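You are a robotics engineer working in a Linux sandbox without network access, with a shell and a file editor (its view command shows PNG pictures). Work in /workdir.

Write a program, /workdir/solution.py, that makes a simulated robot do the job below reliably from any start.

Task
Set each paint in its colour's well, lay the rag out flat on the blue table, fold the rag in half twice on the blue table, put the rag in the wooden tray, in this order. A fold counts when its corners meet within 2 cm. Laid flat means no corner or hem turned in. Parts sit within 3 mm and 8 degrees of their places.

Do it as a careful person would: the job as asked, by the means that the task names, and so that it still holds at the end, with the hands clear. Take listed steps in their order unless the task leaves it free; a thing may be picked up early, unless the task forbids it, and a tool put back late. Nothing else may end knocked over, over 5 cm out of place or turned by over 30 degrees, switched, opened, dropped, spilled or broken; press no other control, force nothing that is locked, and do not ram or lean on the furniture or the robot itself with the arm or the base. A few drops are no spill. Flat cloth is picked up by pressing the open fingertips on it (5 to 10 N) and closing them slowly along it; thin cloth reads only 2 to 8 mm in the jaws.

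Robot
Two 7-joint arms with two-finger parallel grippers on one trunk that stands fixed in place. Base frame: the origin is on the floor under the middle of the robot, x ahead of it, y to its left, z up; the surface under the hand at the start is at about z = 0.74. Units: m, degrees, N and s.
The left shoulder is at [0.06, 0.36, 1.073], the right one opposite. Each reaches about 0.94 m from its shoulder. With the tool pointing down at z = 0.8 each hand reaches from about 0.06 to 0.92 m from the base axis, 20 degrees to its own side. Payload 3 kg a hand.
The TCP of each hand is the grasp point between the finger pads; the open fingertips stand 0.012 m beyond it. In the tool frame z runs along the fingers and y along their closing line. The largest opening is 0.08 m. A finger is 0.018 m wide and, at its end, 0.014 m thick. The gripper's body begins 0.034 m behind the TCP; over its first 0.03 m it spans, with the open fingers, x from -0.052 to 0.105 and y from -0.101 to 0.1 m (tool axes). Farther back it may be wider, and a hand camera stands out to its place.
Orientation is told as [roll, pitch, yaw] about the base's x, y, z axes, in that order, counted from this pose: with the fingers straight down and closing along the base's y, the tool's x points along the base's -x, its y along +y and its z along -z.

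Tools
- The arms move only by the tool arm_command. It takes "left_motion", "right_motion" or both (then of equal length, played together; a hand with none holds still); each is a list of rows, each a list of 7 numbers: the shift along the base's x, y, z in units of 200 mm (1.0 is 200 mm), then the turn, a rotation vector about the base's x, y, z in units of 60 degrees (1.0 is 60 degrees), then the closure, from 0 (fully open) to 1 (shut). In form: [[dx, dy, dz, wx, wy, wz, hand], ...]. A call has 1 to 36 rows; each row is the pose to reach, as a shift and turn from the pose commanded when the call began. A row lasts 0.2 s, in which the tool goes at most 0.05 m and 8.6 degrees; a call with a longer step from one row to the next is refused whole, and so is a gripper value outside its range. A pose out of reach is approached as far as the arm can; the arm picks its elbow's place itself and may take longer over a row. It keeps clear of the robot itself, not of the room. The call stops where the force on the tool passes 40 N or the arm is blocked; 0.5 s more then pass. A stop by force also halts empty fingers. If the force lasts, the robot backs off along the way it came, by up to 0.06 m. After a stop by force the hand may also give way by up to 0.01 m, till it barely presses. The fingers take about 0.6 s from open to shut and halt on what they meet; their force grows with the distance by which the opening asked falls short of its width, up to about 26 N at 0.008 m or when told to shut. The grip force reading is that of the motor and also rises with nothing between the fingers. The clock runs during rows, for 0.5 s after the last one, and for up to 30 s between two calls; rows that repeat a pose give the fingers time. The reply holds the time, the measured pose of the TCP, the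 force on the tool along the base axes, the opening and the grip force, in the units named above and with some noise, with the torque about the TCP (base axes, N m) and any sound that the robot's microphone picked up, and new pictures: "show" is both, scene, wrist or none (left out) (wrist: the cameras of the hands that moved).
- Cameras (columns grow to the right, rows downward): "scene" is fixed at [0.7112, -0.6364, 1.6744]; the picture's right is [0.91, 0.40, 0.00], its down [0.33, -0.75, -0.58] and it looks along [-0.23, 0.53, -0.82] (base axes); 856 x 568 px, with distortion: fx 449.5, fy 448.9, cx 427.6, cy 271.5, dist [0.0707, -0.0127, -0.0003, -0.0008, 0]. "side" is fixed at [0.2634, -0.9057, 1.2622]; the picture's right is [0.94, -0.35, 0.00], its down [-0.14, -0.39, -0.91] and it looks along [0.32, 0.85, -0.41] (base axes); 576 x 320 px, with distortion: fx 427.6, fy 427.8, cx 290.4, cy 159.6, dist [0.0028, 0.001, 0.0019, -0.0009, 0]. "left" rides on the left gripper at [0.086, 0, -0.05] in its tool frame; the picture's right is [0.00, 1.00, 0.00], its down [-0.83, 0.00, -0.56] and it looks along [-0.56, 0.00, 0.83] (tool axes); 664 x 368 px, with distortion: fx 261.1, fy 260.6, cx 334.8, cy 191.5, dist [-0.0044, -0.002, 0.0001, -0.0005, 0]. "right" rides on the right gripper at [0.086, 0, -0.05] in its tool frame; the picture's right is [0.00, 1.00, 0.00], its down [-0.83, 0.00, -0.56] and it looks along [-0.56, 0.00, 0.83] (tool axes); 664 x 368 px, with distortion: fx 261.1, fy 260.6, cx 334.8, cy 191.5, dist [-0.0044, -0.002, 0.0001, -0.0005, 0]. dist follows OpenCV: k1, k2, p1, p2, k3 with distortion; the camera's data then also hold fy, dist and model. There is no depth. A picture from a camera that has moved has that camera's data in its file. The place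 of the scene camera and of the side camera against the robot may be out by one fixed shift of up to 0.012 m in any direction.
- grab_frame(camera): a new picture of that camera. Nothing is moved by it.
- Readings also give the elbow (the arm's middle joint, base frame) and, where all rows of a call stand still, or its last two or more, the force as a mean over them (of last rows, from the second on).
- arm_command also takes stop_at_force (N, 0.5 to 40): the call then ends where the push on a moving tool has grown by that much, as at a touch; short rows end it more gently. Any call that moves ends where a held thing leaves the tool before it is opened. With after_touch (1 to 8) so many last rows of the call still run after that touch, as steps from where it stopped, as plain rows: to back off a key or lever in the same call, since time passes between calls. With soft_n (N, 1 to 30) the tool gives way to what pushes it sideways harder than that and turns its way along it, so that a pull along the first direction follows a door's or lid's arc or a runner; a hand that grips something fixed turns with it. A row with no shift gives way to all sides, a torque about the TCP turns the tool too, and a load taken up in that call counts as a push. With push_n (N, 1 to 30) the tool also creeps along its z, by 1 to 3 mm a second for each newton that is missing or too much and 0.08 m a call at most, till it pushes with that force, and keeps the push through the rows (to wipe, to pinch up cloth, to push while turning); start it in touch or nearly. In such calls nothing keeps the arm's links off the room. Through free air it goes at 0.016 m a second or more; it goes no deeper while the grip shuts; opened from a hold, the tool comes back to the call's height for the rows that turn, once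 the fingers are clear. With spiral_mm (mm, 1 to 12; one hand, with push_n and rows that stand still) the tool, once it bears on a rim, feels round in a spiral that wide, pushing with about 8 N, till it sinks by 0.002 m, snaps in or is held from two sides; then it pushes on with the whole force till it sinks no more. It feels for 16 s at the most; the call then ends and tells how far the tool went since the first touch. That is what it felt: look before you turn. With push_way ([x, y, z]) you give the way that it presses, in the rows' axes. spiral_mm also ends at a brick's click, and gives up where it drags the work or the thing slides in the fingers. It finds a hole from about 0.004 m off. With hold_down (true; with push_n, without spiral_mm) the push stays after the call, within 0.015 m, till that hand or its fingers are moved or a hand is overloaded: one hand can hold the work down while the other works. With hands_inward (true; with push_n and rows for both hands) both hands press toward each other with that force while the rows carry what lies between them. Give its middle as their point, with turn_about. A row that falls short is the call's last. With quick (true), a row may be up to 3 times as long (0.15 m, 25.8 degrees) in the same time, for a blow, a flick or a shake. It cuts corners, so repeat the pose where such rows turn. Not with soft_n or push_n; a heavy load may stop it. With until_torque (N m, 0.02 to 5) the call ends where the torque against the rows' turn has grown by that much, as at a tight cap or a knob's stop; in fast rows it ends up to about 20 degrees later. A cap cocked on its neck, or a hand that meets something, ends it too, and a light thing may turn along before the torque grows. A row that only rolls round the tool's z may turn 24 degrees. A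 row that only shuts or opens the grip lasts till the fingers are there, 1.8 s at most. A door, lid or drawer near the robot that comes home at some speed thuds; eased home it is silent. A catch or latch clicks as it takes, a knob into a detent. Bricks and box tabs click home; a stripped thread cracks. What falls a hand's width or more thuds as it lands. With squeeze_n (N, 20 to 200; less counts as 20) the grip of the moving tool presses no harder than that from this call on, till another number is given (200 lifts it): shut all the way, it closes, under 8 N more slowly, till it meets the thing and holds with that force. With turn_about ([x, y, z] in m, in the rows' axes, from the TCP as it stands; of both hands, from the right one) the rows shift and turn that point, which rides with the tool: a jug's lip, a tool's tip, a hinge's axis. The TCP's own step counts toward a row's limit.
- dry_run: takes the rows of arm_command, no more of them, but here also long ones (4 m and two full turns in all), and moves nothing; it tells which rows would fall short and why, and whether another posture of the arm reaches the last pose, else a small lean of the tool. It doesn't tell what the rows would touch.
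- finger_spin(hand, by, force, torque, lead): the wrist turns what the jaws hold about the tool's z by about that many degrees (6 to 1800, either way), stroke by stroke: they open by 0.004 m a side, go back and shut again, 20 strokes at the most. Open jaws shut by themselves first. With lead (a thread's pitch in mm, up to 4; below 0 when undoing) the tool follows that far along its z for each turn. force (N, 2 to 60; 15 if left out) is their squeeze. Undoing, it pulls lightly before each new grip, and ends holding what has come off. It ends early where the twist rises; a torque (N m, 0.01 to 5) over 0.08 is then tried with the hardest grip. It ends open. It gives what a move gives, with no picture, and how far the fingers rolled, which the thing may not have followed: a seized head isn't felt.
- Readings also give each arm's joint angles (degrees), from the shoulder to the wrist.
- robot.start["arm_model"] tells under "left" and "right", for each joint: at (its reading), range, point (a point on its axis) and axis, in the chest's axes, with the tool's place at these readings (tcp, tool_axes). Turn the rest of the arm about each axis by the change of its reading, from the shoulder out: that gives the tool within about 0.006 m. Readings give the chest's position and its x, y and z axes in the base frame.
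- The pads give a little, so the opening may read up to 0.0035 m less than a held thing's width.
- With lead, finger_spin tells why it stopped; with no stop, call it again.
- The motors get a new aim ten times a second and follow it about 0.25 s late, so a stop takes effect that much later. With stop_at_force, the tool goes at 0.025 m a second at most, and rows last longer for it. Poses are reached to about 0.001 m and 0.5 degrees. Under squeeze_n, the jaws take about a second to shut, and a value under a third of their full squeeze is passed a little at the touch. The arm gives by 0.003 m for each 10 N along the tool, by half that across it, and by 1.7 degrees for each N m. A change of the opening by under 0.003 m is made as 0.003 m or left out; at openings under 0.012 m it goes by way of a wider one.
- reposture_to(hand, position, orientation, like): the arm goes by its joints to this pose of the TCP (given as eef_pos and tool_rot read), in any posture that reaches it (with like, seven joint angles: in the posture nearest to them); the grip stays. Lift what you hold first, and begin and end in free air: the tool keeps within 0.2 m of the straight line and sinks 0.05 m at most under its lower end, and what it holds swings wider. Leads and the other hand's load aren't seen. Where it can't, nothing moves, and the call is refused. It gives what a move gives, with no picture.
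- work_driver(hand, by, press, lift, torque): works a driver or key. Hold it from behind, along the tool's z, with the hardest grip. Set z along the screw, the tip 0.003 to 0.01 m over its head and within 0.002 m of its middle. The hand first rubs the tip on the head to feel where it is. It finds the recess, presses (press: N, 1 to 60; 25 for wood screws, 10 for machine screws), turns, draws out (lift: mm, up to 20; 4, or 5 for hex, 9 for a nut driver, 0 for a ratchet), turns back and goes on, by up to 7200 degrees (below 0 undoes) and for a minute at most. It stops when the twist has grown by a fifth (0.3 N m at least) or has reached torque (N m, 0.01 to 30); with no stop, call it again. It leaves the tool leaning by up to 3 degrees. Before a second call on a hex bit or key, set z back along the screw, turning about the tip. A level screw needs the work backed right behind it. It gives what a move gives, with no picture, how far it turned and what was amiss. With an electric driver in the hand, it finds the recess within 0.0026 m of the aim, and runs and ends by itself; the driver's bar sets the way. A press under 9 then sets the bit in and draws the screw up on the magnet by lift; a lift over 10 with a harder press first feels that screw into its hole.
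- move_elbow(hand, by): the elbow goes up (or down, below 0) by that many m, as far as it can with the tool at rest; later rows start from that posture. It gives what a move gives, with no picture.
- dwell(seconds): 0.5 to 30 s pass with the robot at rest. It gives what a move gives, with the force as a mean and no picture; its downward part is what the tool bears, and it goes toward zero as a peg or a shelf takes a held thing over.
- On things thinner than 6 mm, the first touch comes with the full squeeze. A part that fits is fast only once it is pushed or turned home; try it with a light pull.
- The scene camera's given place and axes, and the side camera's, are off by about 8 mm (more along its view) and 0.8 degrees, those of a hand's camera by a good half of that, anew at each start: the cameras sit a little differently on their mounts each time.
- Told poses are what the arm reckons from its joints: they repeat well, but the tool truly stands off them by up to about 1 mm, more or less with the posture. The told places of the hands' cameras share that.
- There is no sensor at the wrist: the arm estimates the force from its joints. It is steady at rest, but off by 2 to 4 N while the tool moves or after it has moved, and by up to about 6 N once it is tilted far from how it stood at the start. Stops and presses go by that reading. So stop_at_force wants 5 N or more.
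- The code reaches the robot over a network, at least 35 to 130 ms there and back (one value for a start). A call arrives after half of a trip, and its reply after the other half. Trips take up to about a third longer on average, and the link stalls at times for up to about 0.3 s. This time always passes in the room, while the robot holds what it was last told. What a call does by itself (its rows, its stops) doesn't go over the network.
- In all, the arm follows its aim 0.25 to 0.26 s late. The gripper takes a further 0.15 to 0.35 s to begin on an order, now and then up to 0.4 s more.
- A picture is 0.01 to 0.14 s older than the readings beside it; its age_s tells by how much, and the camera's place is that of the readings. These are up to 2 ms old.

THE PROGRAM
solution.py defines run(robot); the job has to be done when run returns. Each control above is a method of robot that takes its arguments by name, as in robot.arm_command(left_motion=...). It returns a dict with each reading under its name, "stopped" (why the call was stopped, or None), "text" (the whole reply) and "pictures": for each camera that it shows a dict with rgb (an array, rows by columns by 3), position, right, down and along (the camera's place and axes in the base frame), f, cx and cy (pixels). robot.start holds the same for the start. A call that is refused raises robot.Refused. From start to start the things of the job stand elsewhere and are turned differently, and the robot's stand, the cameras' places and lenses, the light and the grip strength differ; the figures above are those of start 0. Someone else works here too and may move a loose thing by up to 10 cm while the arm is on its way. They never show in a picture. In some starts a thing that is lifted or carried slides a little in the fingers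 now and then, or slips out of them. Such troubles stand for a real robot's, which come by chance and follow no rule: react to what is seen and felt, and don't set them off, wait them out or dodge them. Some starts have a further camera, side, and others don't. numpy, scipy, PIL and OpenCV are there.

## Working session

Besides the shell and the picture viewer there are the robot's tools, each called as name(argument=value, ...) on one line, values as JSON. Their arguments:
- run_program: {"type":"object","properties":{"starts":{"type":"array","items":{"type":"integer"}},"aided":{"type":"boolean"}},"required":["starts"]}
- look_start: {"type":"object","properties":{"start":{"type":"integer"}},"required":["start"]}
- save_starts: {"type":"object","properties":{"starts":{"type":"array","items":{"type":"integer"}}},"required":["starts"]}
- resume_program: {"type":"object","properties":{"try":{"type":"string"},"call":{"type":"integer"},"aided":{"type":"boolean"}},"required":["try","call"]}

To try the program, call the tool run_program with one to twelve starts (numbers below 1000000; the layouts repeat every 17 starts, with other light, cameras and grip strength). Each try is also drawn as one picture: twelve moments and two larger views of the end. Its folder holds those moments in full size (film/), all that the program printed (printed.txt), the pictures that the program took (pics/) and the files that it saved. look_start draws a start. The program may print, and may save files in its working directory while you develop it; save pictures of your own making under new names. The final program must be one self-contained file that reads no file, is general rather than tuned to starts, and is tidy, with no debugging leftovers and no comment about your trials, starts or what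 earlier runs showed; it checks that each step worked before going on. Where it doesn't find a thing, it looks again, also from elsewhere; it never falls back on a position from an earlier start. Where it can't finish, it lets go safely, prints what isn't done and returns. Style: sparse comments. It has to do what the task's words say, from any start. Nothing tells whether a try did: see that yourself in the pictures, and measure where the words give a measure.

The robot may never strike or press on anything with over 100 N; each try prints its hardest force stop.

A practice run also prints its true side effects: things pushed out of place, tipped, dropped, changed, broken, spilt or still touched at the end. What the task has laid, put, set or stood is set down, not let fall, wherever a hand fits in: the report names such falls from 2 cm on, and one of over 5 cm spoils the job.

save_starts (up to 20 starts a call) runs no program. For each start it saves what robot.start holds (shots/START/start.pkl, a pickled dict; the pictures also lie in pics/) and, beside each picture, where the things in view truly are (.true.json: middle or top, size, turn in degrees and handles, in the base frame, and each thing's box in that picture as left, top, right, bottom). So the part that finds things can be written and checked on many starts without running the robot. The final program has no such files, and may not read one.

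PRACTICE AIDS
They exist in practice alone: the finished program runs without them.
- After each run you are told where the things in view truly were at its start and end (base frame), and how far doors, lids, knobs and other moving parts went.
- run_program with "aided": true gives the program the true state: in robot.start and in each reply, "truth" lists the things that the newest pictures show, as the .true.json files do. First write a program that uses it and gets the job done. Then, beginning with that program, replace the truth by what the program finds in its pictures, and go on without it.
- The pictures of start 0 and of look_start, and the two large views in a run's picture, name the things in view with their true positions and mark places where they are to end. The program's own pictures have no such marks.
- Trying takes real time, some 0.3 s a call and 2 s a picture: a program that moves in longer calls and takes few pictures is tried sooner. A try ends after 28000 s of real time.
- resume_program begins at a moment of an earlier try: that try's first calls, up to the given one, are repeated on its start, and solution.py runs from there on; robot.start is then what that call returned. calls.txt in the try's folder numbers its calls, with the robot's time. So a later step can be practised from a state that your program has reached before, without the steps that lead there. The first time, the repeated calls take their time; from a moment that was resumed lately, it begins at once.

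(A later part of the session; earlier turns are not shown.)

View /workdir/dev/a.png

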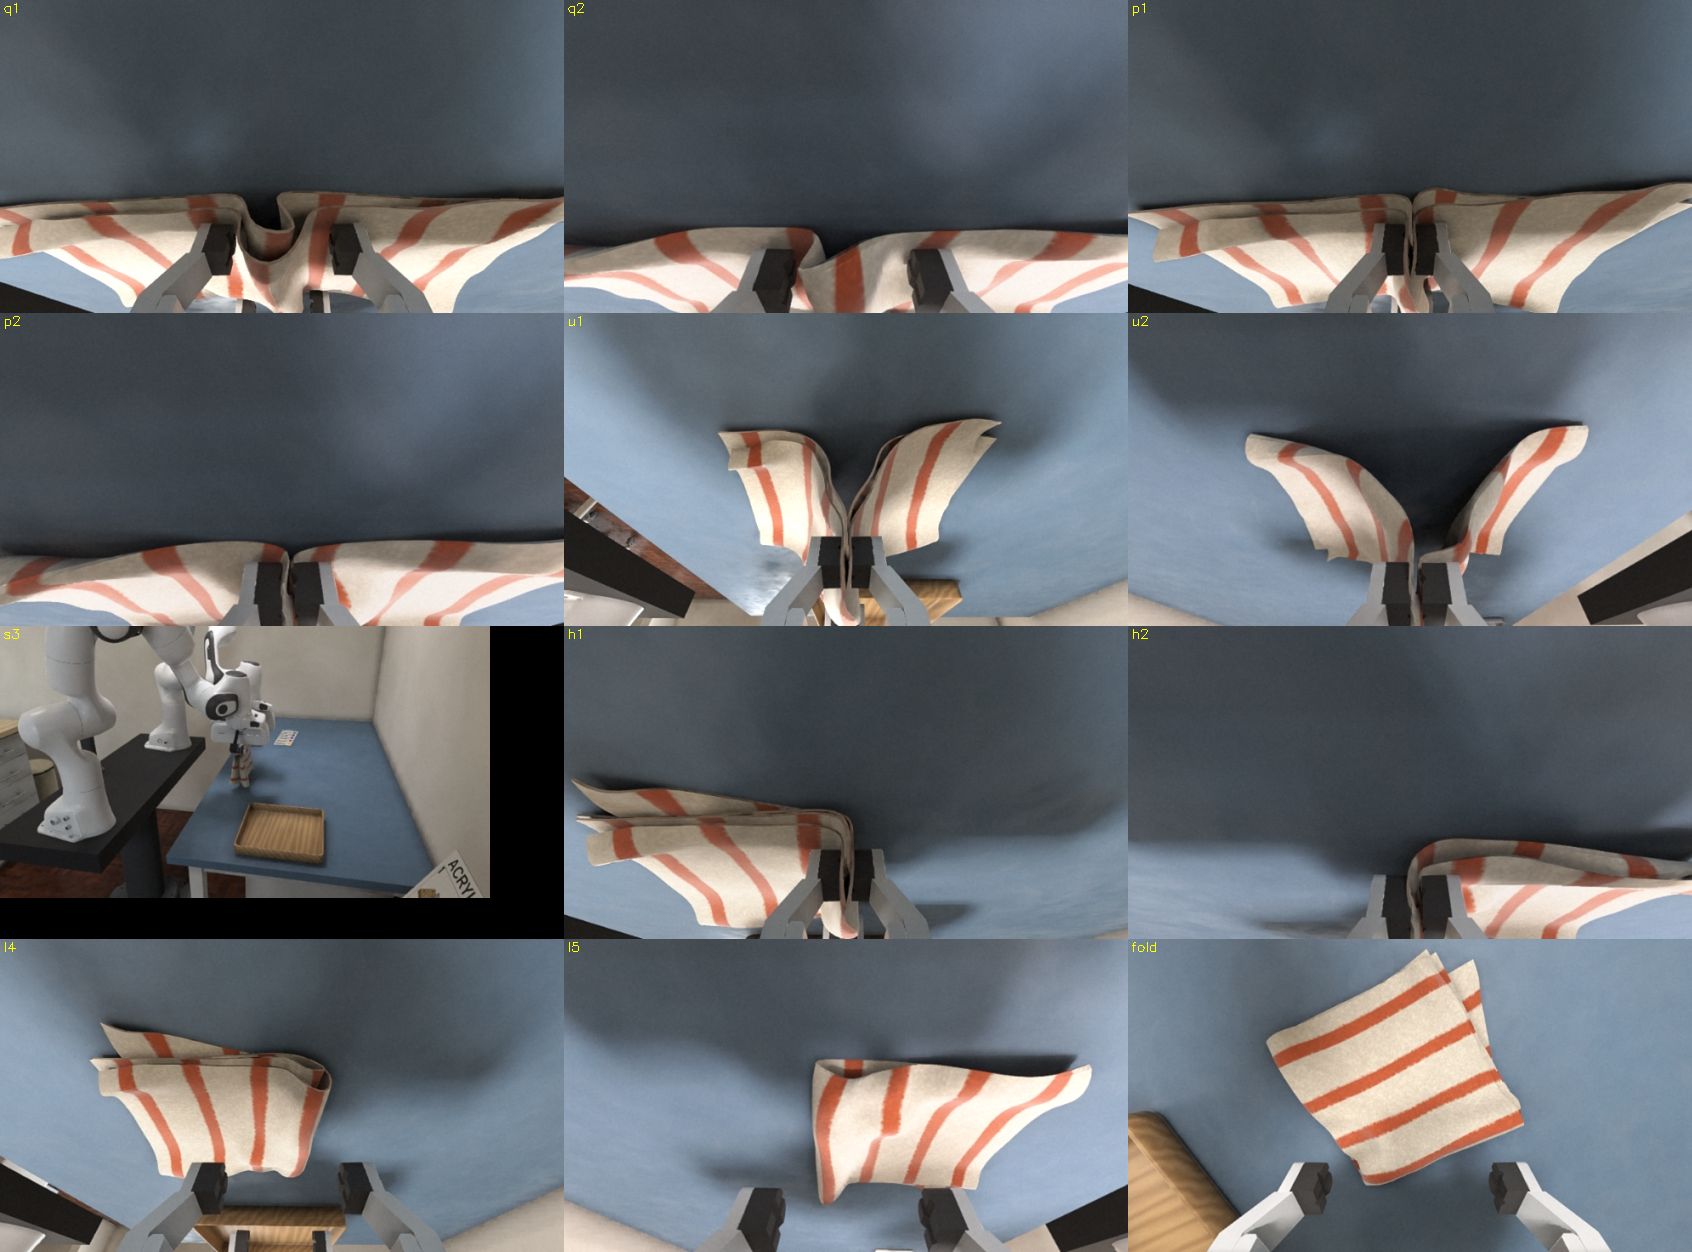

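```bash
cd /workdir; ls; ls dev runs; cat dev/base0.py
```

```text
dev
pics
runs
shots
solution.py
start0
dev:
a.png
b.png
base0.py
c.png
crop.py
d.png
e1.py
e10.py
e11.py
e12.py
e13.py
e14.py
e15.py
e16.py
e17.py
e18.py
e19.py
e2.py
e20.py
e21.py
e3.py
e4.py
e5.py
e6.py
e6a.py
e7.py
e8.py
e9.py
lay.py
layouts.png
lg.sh
m1.py
mont.py

runs:
002_start10
003_start10
004_start10
005_start10
006_start10
007_start10
008_start10
009_start10
010_start10
011_start10
012_start10
013_start10
014_start10
015_start10
016_start10
017_start10
018_start10
019_start10
020_start10
021_start10
022_start10
023_start10
024_start10
import numpy as np, cv2, time, pickle
from scipy.spatial.transform import Rotation as Rot
LOG=open('log.txt','w')
def log(*a): print(*a,file=LOG,flush=True)
DOWN = np.diag([-1.0, 1.0, -1.0])
def ori(yaw=0, pitch=0, roll=0):
    return Rot.from_euler('xyz', [roll, pitch, yaw], degrees=True).as_matrix() @ DOWN
class B:
    def __init__(s, robot):
        s.r = robot; s.last = robot.start; s.grip = {h: (max(0,1-robot.start[h+'_finger_gap']/0.08) if robot.start[h+'_finger_gap']>0.014 else 1.0) for h in ('left','right')}
        s.cmd = {h: s.pose(h) for h in s.grip}; s.n=0; s.log=[]
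    def pose(s, h):
        return np.array(s.last[h + '_eef_pos'], float), Rot.from_euler('xyz', s.last[h + '_tool_rot'], degrees=True).as_matrix() @ DOWN
    def go(s, step=0.04, turn=8.0, hold=0, n=None, **kw):
        paths = {h: kw.pop(h) for h in ('left', 'right') if h in kw}
        paths = {h: (p if isinstance(p, list) else [p]) for h, p in paths.items()}
        cur = {h: (*s.cmd[h], s.grip[h]) for h in paths}
        rows = {h: [] for h in paths}
        for i in range(len(next(iter(paths.values())))):
            nxt = {h: tuple(c if v is None else (np.array(v,float) if j<2 else v) for j,(v, c) in enumerate(zip(paths[h][i], cur[h]))) for h in paths}
            nxt = {h: (v[0], lean(h,v[0],v[1]), v[2]) for h,v in nxt.items()}
            rv = {h: Rot.from_matrix(nxt[h][1] @ cur[h][1].T).as_rotvec() for h in paths}
            k = n or max(1, *(int(np.ceil(max(np.linalg.norm(nxt[h][0] - cur[h][0]) / step, np.degrees(np.linalg.norm(rv[h])) / turn))) for h in paths))
            for h in paths:
                for t in np.arange(1, k + 1) / k:
                    rows[h].append((cur[h][0] + t * (nxt[h][0] - cur[h][0]), Rot.from_rotvec(t * rv[h]).as_matrix() @ cur[h][1], cur[h][2] + t * (nxt[h][2] - cur[h][2])))
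            cur = nxt
        for h in paths: rows[h] += [rows[h][-1]] * hold
        N = len(next(iter(rows.values())))
        for a in range(0, N, 36):
            args = {h + '_motion': [[*((p - s.cmd[h][0]) / 0.2).tolist(), *(Rot.from_matrix(R @ s.cmd[h][1].T).as_rotvec(degrees=True) / 60).tolist(), float(np.clip(g,0,1))] for p, R, g in rows[h][a:a + 36]] for h in paths}
            t0=time.time()
            s.last = s.r.arm_command(**args, **kw)
            for h in paths:
                p, R, g = rows[h][a:a + 36][-1]
                s.grip[h] = g
                mp, mR = s.pose(h)
                s.cmd[h] = (mp, mR) if s.last['stopped'] or 'push_n' in kw or 'out of reach' in s.last['text'] else (p, R)
                log(f"{h[0]} t={s.last['time']} {time.time()-t0:.0f}s {mp} F={s.last[h+'_contact_force']} gap={s.last[h+'_finger_gap']} gf={s.last[h+'_grasp_force']}", (s.last['stopped'] or '')[:17])
            extra=[l for l in s.last['text'].split('\n') if not l.startswith(('left_','right_','time','chest'))]
            extra=[l for l in extra if 'joints allow' not in l and not l.startswith(('stopped in','stops so far'))]
            if extra: log('   TEXT',extra)
            for t in s.last.get('truth') or []:
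                if t['name']=='rag': log('     rag',t['own_corners'],t['top_z'],t['lies_open'])
            if s.last['stopped']: break
        return s.last
    def pic(s, cam, name=None):
        r = s.r.grab_frame(camera=cam)
        s.truth = r.get('truth')
        for t in s.truth or []:
            if t['name']=='rag': log('RAG',name,t['own_corners'],t['top_z'],t['lies_open'], {k:v for k,v in t.items() if k not in('own_corners','top_z','lies_open','corners','box','name')})
        p=r['pictures'][cam]
        pickle.dump(dict(p,truth=s.truth,pose=s.pose(cam) if cam in s.grip else None),open(f'p_{name or s.n}.pkl','wb')); s.n+=1
        return p
    def thing(s,name):
        return [t for t in s.truth if t['name']==name]

    def look(b,c,h,yaw,name,hand='left',pitch=34):
        R=ori(yaw,pitch); cam=np.array([c[0],c[1],0.74+h])
        b.go(**{hand:(cam-R@[0.086,0,-0.05],R,None)},hold=1); b.pic(hand,name)
    def pinch(b,pts,op=0.04,force=7,shift=None):
        g=1-op/0.08
        b.go(**{h:([*p[:2],0.80],R,g) for h,(p,R) in pts.items()},hold=2)
        b.go(**{h:([*p[:2],0.762],R,g) for h,(p,R) in pts.items()})
        for h,(p,R) in pts.items(): b.go(**{h:([*p[:2],0.745],R,g)},stop_at_force=6)
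        if shift is None: b.go(**{h:(None,None,1) for h in pts},n=1,hold=3,push_n=force,squeeze_n=26)
        else:
            b.go(**{h:(b.cmd[h][0]+[*shift,0],None,0.84) for h in pts},n=max(2,int((op-0.0128)/0.004)),push_n=force)
            b.go(**{h:(None,None,1) for h in pts},n=1,hold=3,push_n=force,squeeze_n=26)
        b.go(**{h:(b.cmd[h][0]+[0,0,0.004],None,1) for h in pts},n=1,hold=3)

    def rag(b):
        return np.array([t for t in b.last.get('truth') or b.truth if t['name']=='rag'][0]['own_corners'])
    def cs(b):
        b.pic('scene'); return np.array(b.thing('rag')[0]['own_corners'])[:,:2]
    def rel(b,dz,g=None,hands=('left','right'),**k):
        b.go(**{h:(b.cmd[h][0]+dz,None,g) for h in hands},**k)
    def pin(b,h,p,R,op,force=7,shift=(0,0),rate=0.004,z0=0.80):
        g=1-op/0.08
        b.go(**{h:[([*p,0.88],R,g),([*p,0.764],R,g)]},hold=1)
        b.go(**{h:([*p,0.745],R,g)},stop_at_force=6)
        if rate:
            n=max(1,int((op-0.0128)/rate))
            b.go(**{h:(b.cmd[h][0]+[*(np.array(shift)+[1e-5,0]),0],None,0.84)},n=n,push_n=force)
        b.go(**{h:(None,None,1)},n=1,hold=3,push_n=force,squeeze_n=26)
    def outl(b):
        b.pic('scene'); t=b.thing('rag')[0]; return np.array(t['own_corners'])[:,:2],np.array(t['corners'])[:,:2]
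    def pin2(b,h,p,R,op,force=7,rate=0.004):
        g=1-op/0.08
        b.go(**{h:[([*p,0.82],R,g),([*p,0.766],R,g)]},hold=1)
        b.go(**{h:([*p,0.745],R,g)},stop_at_force=6)
        if rate:
            n=max(1,int((op-0.0128)/rate))
            b.go(**{h:(b.cmd[h][0]+[1e-5,0,0],None,0.84)},n=n,push_n=force)
        b.go(**{h:(None,None,1)},n=1,hold=3,push_n=force,squeeze_n=26)
        b.go(**{h:(b.cmd[h][0]+[0,0,0.003],None,1)},n=1,hold=1)
    def pin3(b,h,op,force=7,rate=0.004):
        b.go(**{h:([*b.cmd[h][0][:2],0.745],None,None)},stop_at_force=6)
        if rate:
            n=max(1,int((op-0.0128)/rate))
            b.go(**{h:(b.cmd[h][0]+[1e-5,0,0],None,0.84)},n=n,push_n=force)
        b.go(**{h:(None,None,1)},n=1,hold=3,push_n=force,squeeze_n=26)
        b.go(**{h:(b.cmd[h][0]+[0,0,0.003],None,1)},n=1,hold=1)
    def watch(b,h,cam,at):
        d=np.array(at,float)-cam; R=ori(ang(d),34-np.degrees(np.arctan2(np.linalg.norm(d[:2]),-d[2])))
        b.go(**{h:(np.array(cam)-R@[0.086,0,-0.05],R,0)},hold=1)
    def sweep(b,pts,op=0.06,push=7,sq=200,n=8):
        # pts: hand -> (edge point, inward dir, R)
        g=1-op/0.08; P={h:e+d*(op/2-0.008) for h,(e,d,R) in pts.items()}
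        b.go(**{h:[([*P[h],0.80],R,g),([*P[h],0.768],R,g)] for h,(e,d,R) in pts.items()},hold=1)
        for h in pts: b.go(**{h:([*P[h],0.745],None,g)},stop_at_force=6)
        b.go(**{h:(b.cmd[h][0]+[*(d*(op-0.0128)/2),0],None,0.84) for h,(e,d,R) in pts.items()},n=n,push_n=push,squeeze_n=sq)
        b.go(**{h:(None,None,1) for h in pts},n=1,hold=2,push_n=push,squeeze_n=sq)
        b.go(**{h:(b.cmd[h][0]+[0,0,0.004],None,1) for h in pts},n=1,hold=1)
    def path(b,c,a,P,w,t=0,**k):
        u,v=uv(a),uv(a+90)
        b.go(left=[([*(c+u*x+v*w/2),z],ori(a-90,t),None) for x,z in P],right=[([*(c+u*x-v*w/2),z],ori(a+90,t),None) for x,z in P],**k)
    def drag(b,h,p,d,R,push=4,name='d'):
        b.go(**{h:[([*p,0.80],R,1),([*p,0.77],R,1)]},hold=1)
        b.go(**{h:([*p,0.745],None,1)},stop_at_force=5)
        b.go(**{h:(b.cmd[h][0]+[1e-5,0,0],None,1)},n=1,hold=2,push_n=push); b.pic('scene',name+'0')
        b.go(**{h:(b.cmd[h][0]+[*d,0],None,1)},step=0.005,hold=1,push_n=push); b.pic('scene',name+'1')
        b.rel([0,0,.06],hands=[h],step=0.02); b.pic(h,name+'2')
def ang(v): return np.degrees(np.arctan2(v[1],v[0]))
def uv(a): return np.array([np.cos(np.radians(a)),np.sin(np.radians(a))])
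def un(v): return v/np.linalg.norm(v)

def wrist_dist(h,p,R):
    z=R[:,2]; d=p-0.207*z-np.array([0.06,0.36 if h=='left' else -0.36,1.073]); q=d-(d@z)*z
    return np.linalg.norm(d-0.088*un(q))
def lean(h,p,R):
    r=un(p[:2]-[0.06,0.36 if h=='left' else -0.36]); ax=np.array([r[1],-r[0],0])
    for a in range(0,50):
        Q=Rot.from_rotvec(ax*np.radians(a)).as_matrix()@R
        if wrist_dist(h,p,Q)<(0.705 if a==0 else 0.70): break
    return Q
```

```bash
cd /workdir; cat dev/e21.py; cat dev/lg.sh; cat dev/mont.py; cat dev/lay.py; cat dev/crop.py
```

```text
def run(robot):
    b=B(robot); c,o=b.outl(); u,v=uv(0),uv(90)
    S=c.mean(0); L=S-0.016*v; Rr=S-0.135*v; RL,RR=ori(-90,-12),ori(90,-12)
    b.go(left=([0.6,0.25,0.95],None,0),right=([0.5,-0.2,0.95],None,0))
    b.go(right=[([*(Rr-0.08*v),0.86],RR,0),([*Rr,0.80],RR,0),([*Rr,0.768],RR,0)],left=[([*(L+0.08*v),0.86],RL,0),([*L,0.80],RL,0),([*L,0.768],RL,0)],hold=1)
    b.pic('left','p0'); b.pic('right','p0r')
    for h in ('left','right'): b.go(**{h:([*b.cmd[h][0][:2],0.745],None,None)},stop_at_force=6)
    b.rel([1e-5,0,0],None,n=1,hold=2,push_n=8)
    b.rel([1e-5,0,0],0.4,n=6,push_n=8); b.pic('left','q1'); b.pic('right','q2')
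    b.rel([1e-5,0,0],0.84,n=6,push_n=8)
    b.rel([0,0,0],1,n=1,hold=2,push_n=8,squeeze_n=26); b.pic('left','p1'); b.pic('right','p2')
    w=np.linalg.norm(L-Rr); m=(L+Rr)/2
    b.path(m,0,[(0,0.83)],w,-12,step=0.02,hold=1); b.pic('left','u1'); b.pic('right','u2')
    b.path(m,0,[(0,0.90),(-0.12,0.90)],w,-12,step=0.02,hold=3); b.pic('side','s3'); b.pic('left','v1')
    b.path(m,0,[(-0.12,0.875),(-0.04,0.86),(0.02,0.835),(0.06,0.80),(0.08,0.768)],w,-12,step=0.02,hold=1); b.pic('left','h1');b.pic('right','h2')
    b.go(left=(None,None,0.3),right=(None,None,0.3),n=1,hold=1)
    b.rel([0,0,.06],step=0.02);b.pic('left','l4');b.pic('right','l5')
    b.go(right=([0.5,-0.25,1.0],None,0),left=([0.5,0.25,1.0],None,0))
    b.look([0.62,0.03],0.2,-30,'fold')
#!/bin/bash
d=$(ls -d /workdir/runs/*_start* | tail -1); d=${1:-$d}
grep -v '^     rag' $d/log.txt | grep -v 'gap=0.0[2-8]' | sed 's/ {.*//; s/0\.\([0-9]\{3\}\)/\1/g' | uniq -f2 | cut -c1-150
import sys,pickle,cv2,numpy as np
# mont.py dir cols scale names...
d,cols,sc=sys.argv[1],int(sys.argv[2]),float(sys.argv[3])
ims=[]
for n in sys.argv[4:]:
    if n.endswith(('.png','.jpg')): im=cv2.imread(n if n.startswith('/') else f'{d}/{n}')
    else: im=pickle.load(open(f'{d}/p_{n}.pkl','rb'))['rgb'][...,::-1].copy()
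    im=cv2.resize(im,None,fx=sc,fy=sc,interpolation=cv2.INTER_AREA if sc<1 else cv2.INTER_CUBIC)
    cv2.putText(im,n[-24:],(3,12),0,.45,(0,255,255),1); ims.append(im)
H=max(i.shape[0] for i in ims);W=max(i.shape[1] for i in ims)
ims=[cv2.copyMakeBorder(i,0,H-i.shape[0],0,W-i.shape[1],0) for i in ims]
while len(ims)%cols: ims.append(ims[0]*0)
cv2.imwrite('/workdir/dev/a.png',np.vstack([np.hstack(ims[i:i+cols]) for i in range(0,len(ims),cols)]))
import json,pickle,numpy as np,cv2
def truth(s):
    T={}
    import glob
    for f in glob.glob(f'/workdir/shots/{s}/pics/000_*.true.json'):
        for t in json.load(open(f))['things']:
            t.pop('box',None); T[json.dumps(t)]=t
    return list(T.values())
def rect(c,size,yaw):
    a=np.radians(yaw);R=np.array([[np.cos(a),-np.sin(a)],[np.sin(a),np.cos(a)]])
    return np.array([[-1,-1],[1,-1],[1,1],[-1,1]])*np.array(size[:2])/2@R.T+c[:2]
if __name__=='__main__':
    ims=[]
    K=300
    def px(p): p=np.atleast_2d(p); return np.round(np.c_[(0.95-p[:,1])*K,(1.22-p[:,0])*K]).astype(np.int32)
    for s in range(17):
        im=np.full((int(1.02*K),int(1.6*K),3),255,np.uint8)
        occ=np.ones((1400,1700),np.uint8)
        def P(p): return np.round((p+[0,0.7])*1000).astype(np.int32)[:,::-1]
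        T=sorted(truth(s),key=lambda t:t['name']!='blue table')
        for t in T:
            if t['name']=='blue table':
                r=rect(t['top'],t['size'],t['yaw']);cv2.fillPoly(im,[px(r)],(240,210,190));cv2.fillPoly(occ,[P(r)],0)
            elif t['name']=='rag': cv2.polylines(im,[px(np.array(t['own_corners']))],True,(0,0,255))
            elif 'centre' in t:
                r=rect(t['centre'],t['size'],t['yaw']);cv2.fillPoly(im,[px(r)],(90,90,90));cv2.fillPoly(occ,[P(r)],1)
        for y in(.36,-.36):
            cv2.circle(im,tuple(px([.06,y])[0].tolist()),int(.79*K),(0,140,0));cv2.circle(im,tuple(px([.06,y])[0].tolist()),int(.87*K),(0,200,200))
        D=cv2.distanceTransform(1-occ,cv2.DIST_L2,5)
        best=[]
        g=np.linspace(-.15,.15,16);G=np.array([(a,b) for a in g for b in g])
        C=np.array([(x,y) for x in np.arange(.35,.95,.01) for y in np.arange(-.45,.5,.01)])
        for yaw in range(-45,45,5):
            a=np.radians(yaw);R=np.array([[np.cos(a),-np.sin(a)],[np.sin(a),np.cos(a)]])
            Q=C[:,None]+G@R.T
            I=np.round((Q+[0,.7])*1000).astype(int)
            cl=D[I[...,0],I[...,1]].min(1)
            K4=Q[:,[0,15,240,255]]
            reach=np.minimum(np.linalg.norm(K4-[.06,.36],axis=2),np.linalg.norm(K4-[.06,-.36],axis=2)).max(1)
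            for i in np.where(cl>4)[0]: best.append((reach[i],cl[i],*C[i],yaw))
        best.sort()
        for sel,col in((lambda b:b[3]>-.1,(255,0,0)),(lambda b:b[3]<=-.1,(255,0,255))):
            B=[b for b in best if sel(b)]
            if B: cv2.polylines(im,[px(rect(np.array(B[0][2:4]),(.3,.3),B[0][4]))],True,col);print(s,np.round(B[0],3))
        cv2.putText(im,str(s),(5,20),0,.7,(0,0,0),2)
        ims.append(im)
    ims+= [ims[0]*0]*3
    cv2.imwrite('/workdir/dev/a.png',np.vstack([np.hstack(ims[i:i+4]) for i in range(0,20,4)]))
import sys,pickle,cv2,numpy as np
# crop.py dir cols scale x0,y0,x1,y1 names...
d,cols,sc=sys.argv[1],int(sys.argv[2]),float(sys.argv[3]); x0,y0,x1,y1=map(int,sys.argv[4].split(','))
ims=[]
for n in sys.argv[5:]:
    im=pickle.load(open(f'{d}/p_{n}.pkl','rb'))['rgb'][y0:y1,x0:x1,::-1].copy()
    im=cv2.resize(im,None,fx=sc,fy=sc,interpolation=cv2.INTER_CUBIC); cv2.putText(im,n,(3,12),0,.45,(0,255,255),1); ims.append(im)
while len(ims)%cols: ims.append(ims[0]*0)
cv2.imwrite('/workdir/dev/a.png',np.vstack([np.hstack(ims[i:i+cols]) for i in range(0,len(ims),cols)]))
```

View /workdir/start0/pics/000_scene.png

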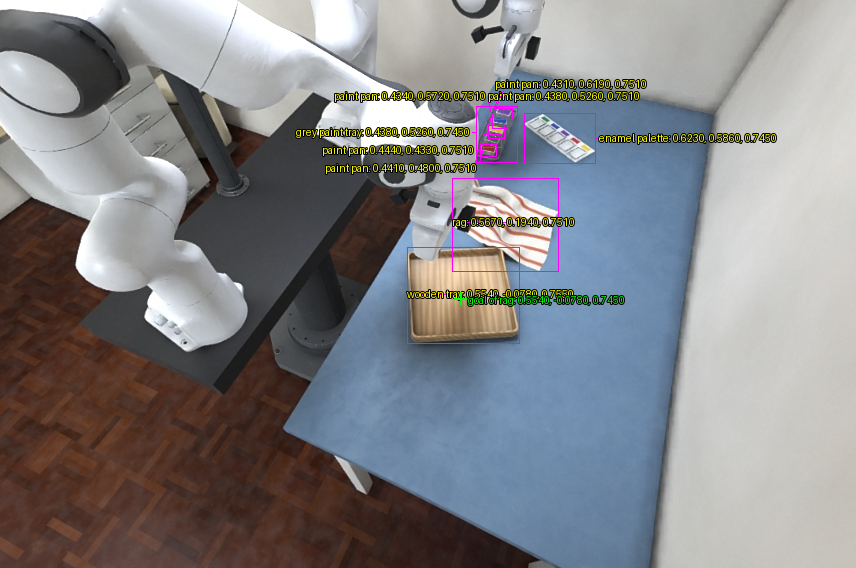

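View /workdir/dev/layouts.png

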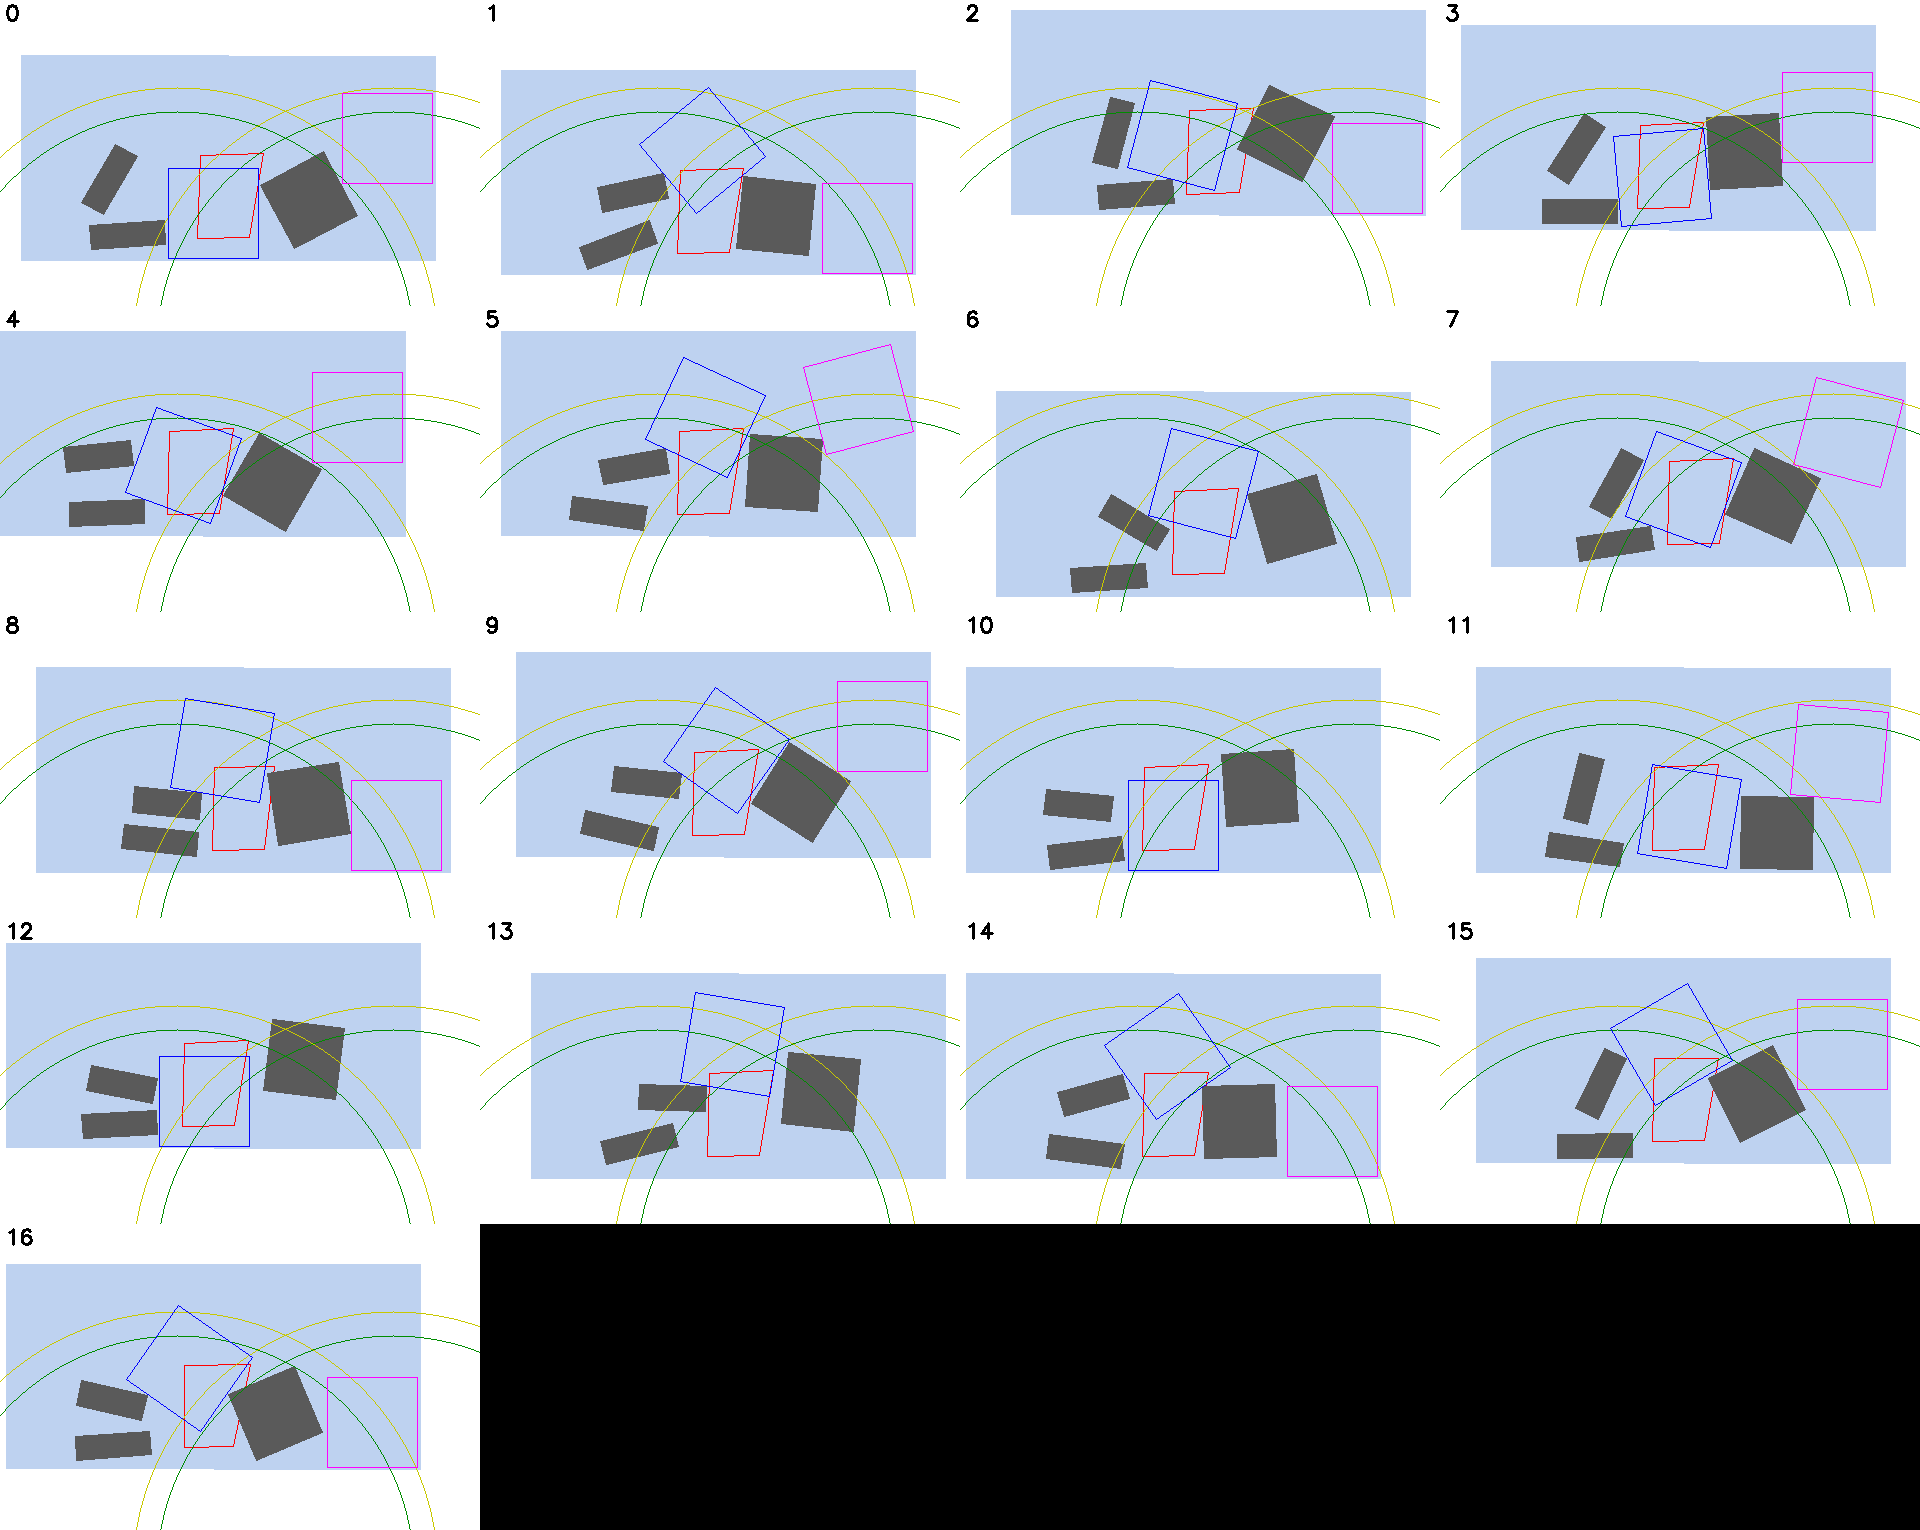

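```bash
cd /workdir; ls runs/024_start10 runs/024_start10/*/ | head -80; bash dev/lg.sh; cat shots/10/pics/000_scene.true.json | head -c 5000
```

```text
runs/024_start10:
calls.txt
film
film.png
log.txt
p_0.pkl
p_fold.pkl
p_h1.pkl
p_h2.pkl
p_l4.pkl
p_l5.pkl
p_p0.pkl
p_p0r.pkl
p_p1.pkl
p_p2.pkl
p_q1.pkl
p_q2.pkl
p_s3.pkl
p_u1.pkl
p_u2.pkl
p_v1.pkl
pics
printed.txt
solution.py

runs/024_start10/film/:
00_185s.png
01_185s.png
02_185s.png
03_185s.png
04_185s.png
05_195s.png
06_195s.png
07_206s.png
08_206s.png
09_218s.png
10_218s.png
11_223s.png

runs/024_start10/pics/:
138_scene.json
138_scene.png
139_scene.json
139_scene.png
142_left.json
142_left.png
143_right.json
143_right.png
149_left.json
149_left.png
150_right.json
150_right.png
153_left.json
153_left.png
154_right.json
154_right.png
157_left.json
157_left.png
158_right.json
158_right.png
160_side.json
160_side.png
161_left.json
161_left.png
163_left.json
163_left.png
164_right.json
164_right.png
168_left.json
168_left.png
169_right.json
169_right.png
172_left.json
172_left.png
RAG None [[742, 108, 752], [432, 078, 744], [427, 097, 747], [745, 097, 742]] 0.76 0.51
RAG q1 [[726, 108, 0.75], [447, 079, 744], [442, 095, 745], [729, 097, 743]] 769 0.46
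l t=201.1 7s [5872 0777 7564] F=[-0.9, -1.6, 8.3] gap=0125 gf=2.4 
r t=201.1 7s [ 5871 -0385  7559] F=[-0.4, 2.3, 10.2] gap=0115 gf=1.7 
l t=204.6 13s [5866 077  7566] F=[-0.8, -2.9, 9.2] gap=0045 gf=19.4 
r t=204.6 13s [ 5871 -0383  756 ] F=[1.4, 1.6, 7.3] gap=0042 gf=19.6 
RAG p1 [[708, 0.11, 746], [466, 079, 744], [461, 094, 745], [717, 093, 742]] 772 0.41
l t=206.4 7s [5871 0803 8264] F=[-0.4, -2.2, 0.5] gap=0045 gf=20.0 
r t=206.4 7s [ 5855 -0394  8254] F=[1.9, 1.6, -0.6] gap=0038 gf=20.2 
RAG u1 [[0.68, 107, 0.75], [505, 0.08, 744], [502, 096, 746], [688, 091, 743]] 842 0.31
l t=209.7 10s [4671 0801 8966] F=[1.7, -2.9, 2.7] gap=0045 gf=20.2 
r t=209.7 10s [ 4659 -0402  895 ] F=[1.7, 1.7, -1.7] gap=0038 gf=19.7 
RAG s3 [[486, 0.11, 758], [454, 075, 0.76], [456, 082, 755], [473, 086, 741]] 912 0.08
RAG v1 [[491, 0.11, 758], [454, 075, 0.76], [455, 082, 755], [473, 086, 741]] 912 0.09
l t=213.8 18s [6686 0801 7665] F=[0.7, -2.6, 6.8] gap=0048 gf=19.7 
r t=213.8 18s [ 6657 -0404  7637] F=[1.4, 1.5, 2.1] gap=0042 gf=20.1 
RAG h1 [[0.56, 0.12, 744], [544, 088, 0.75], [541, 096, 746], [534, 092, 741]] 782 0.23
RAG l4 [[561, 121, 743], [545, 089, 0.75], [542, 097, 746], [535, 093, 741]] 769 0.27
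{"time_s": 0.0, "things": [{"name": "enamel palette", "centre": [0.577, 0.557, 0.745], "size": [0.224, 0.084, 0.01], "yaw": 84.0, "tilt": 0, "foot_top_z": [0.74, 0.75], "box": [229, 154, 302, 212]}, {"name": "paint pan", "centre": [0.419, 0.531, 0.751], "size": [0.028, 0.044, 0.015], "yaw": -83.0, "tilt": 0, "foot_top_z": [0.744, 0.759], "box": [167, 192, 198, 211]}, {"name": "paint pan", "centre": [0.43, 0.439, 0.751], "size": [0.028, 0.044, 0.015], "yaw": -78.0, "tilt": 0, "foot_top_z": [0.744, 0.759], "box": [188, 212, 220, 234]}, {"name": "paint pan", "centre": [0.408, 0.623, 0.751], "size": [0.028, 0.044, 0.015], "yaw": -88.0, "tilt": 0, "foot_top_z": [0.744, 0.759], "box": [148, 173, 177, 191]}, {"name": "paint pan", "centre": [0.414, 0.577, 0.751], "size": [0.028, 0.044, 0.015], "yaw": -78.0, "tilt": 0, "foot_top_z": [0.744, 0.759], "box": [157, 182, 188, 202]}, {"name": "paint pan", "centre": [0.425, 0.485, 0.751], "size": [0.028, 0.044, 0.015], "yaw": -88.0, "tilt": 0, "foot_top_z": [0.744, 0.759], "box": [178, 202, 208, 222]}, {"name": "rag", "centre": [0.567, 0.244, 0.75], "corners": [[0.429, 0.17, 0.744], [0.714, 0.123, 0.741], [0.704, 0.335, 0.741], [0.431, 0.358, 0.742]], "top_z": 0.783, "own_corners": [[0.426, 0.344, 0.741], [0.429, 0.17, 0.744], [0.714, 0.123, 0.741], [0.704, 0.335, 0.741]], "lies_open": 0.59, "box": [216, 215, 441, 307]}, {"name": "blue table", "top": [0.695, 0.24, 0.74], "size": [1.38, 0.68], "yaw": 90.0}, {"name": "cloth tray", "top": [0.636, -0.047, 0.745], "size": [0.23, 0.23], "yaw": -86.0}, {"name": "wooden tray", "centre": [0.636, -0.047, 0.755], "size": [0.24, 0.24, 0.03], "yaw": -86.0, "tilt": 0, "foot_top_z": [0.74, 0.77], "box": [338, 266, 576, 428]}, {"name": "grey paint tray", "centre": [0.419, 0.531, 0.745], "size": [0.25,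 0.08, 0.011], "yaw": -83.0, "tilt": 0, "foot_top_z": [0.74, 0.751], "box": [138, 171, 232, 241]}]}
```

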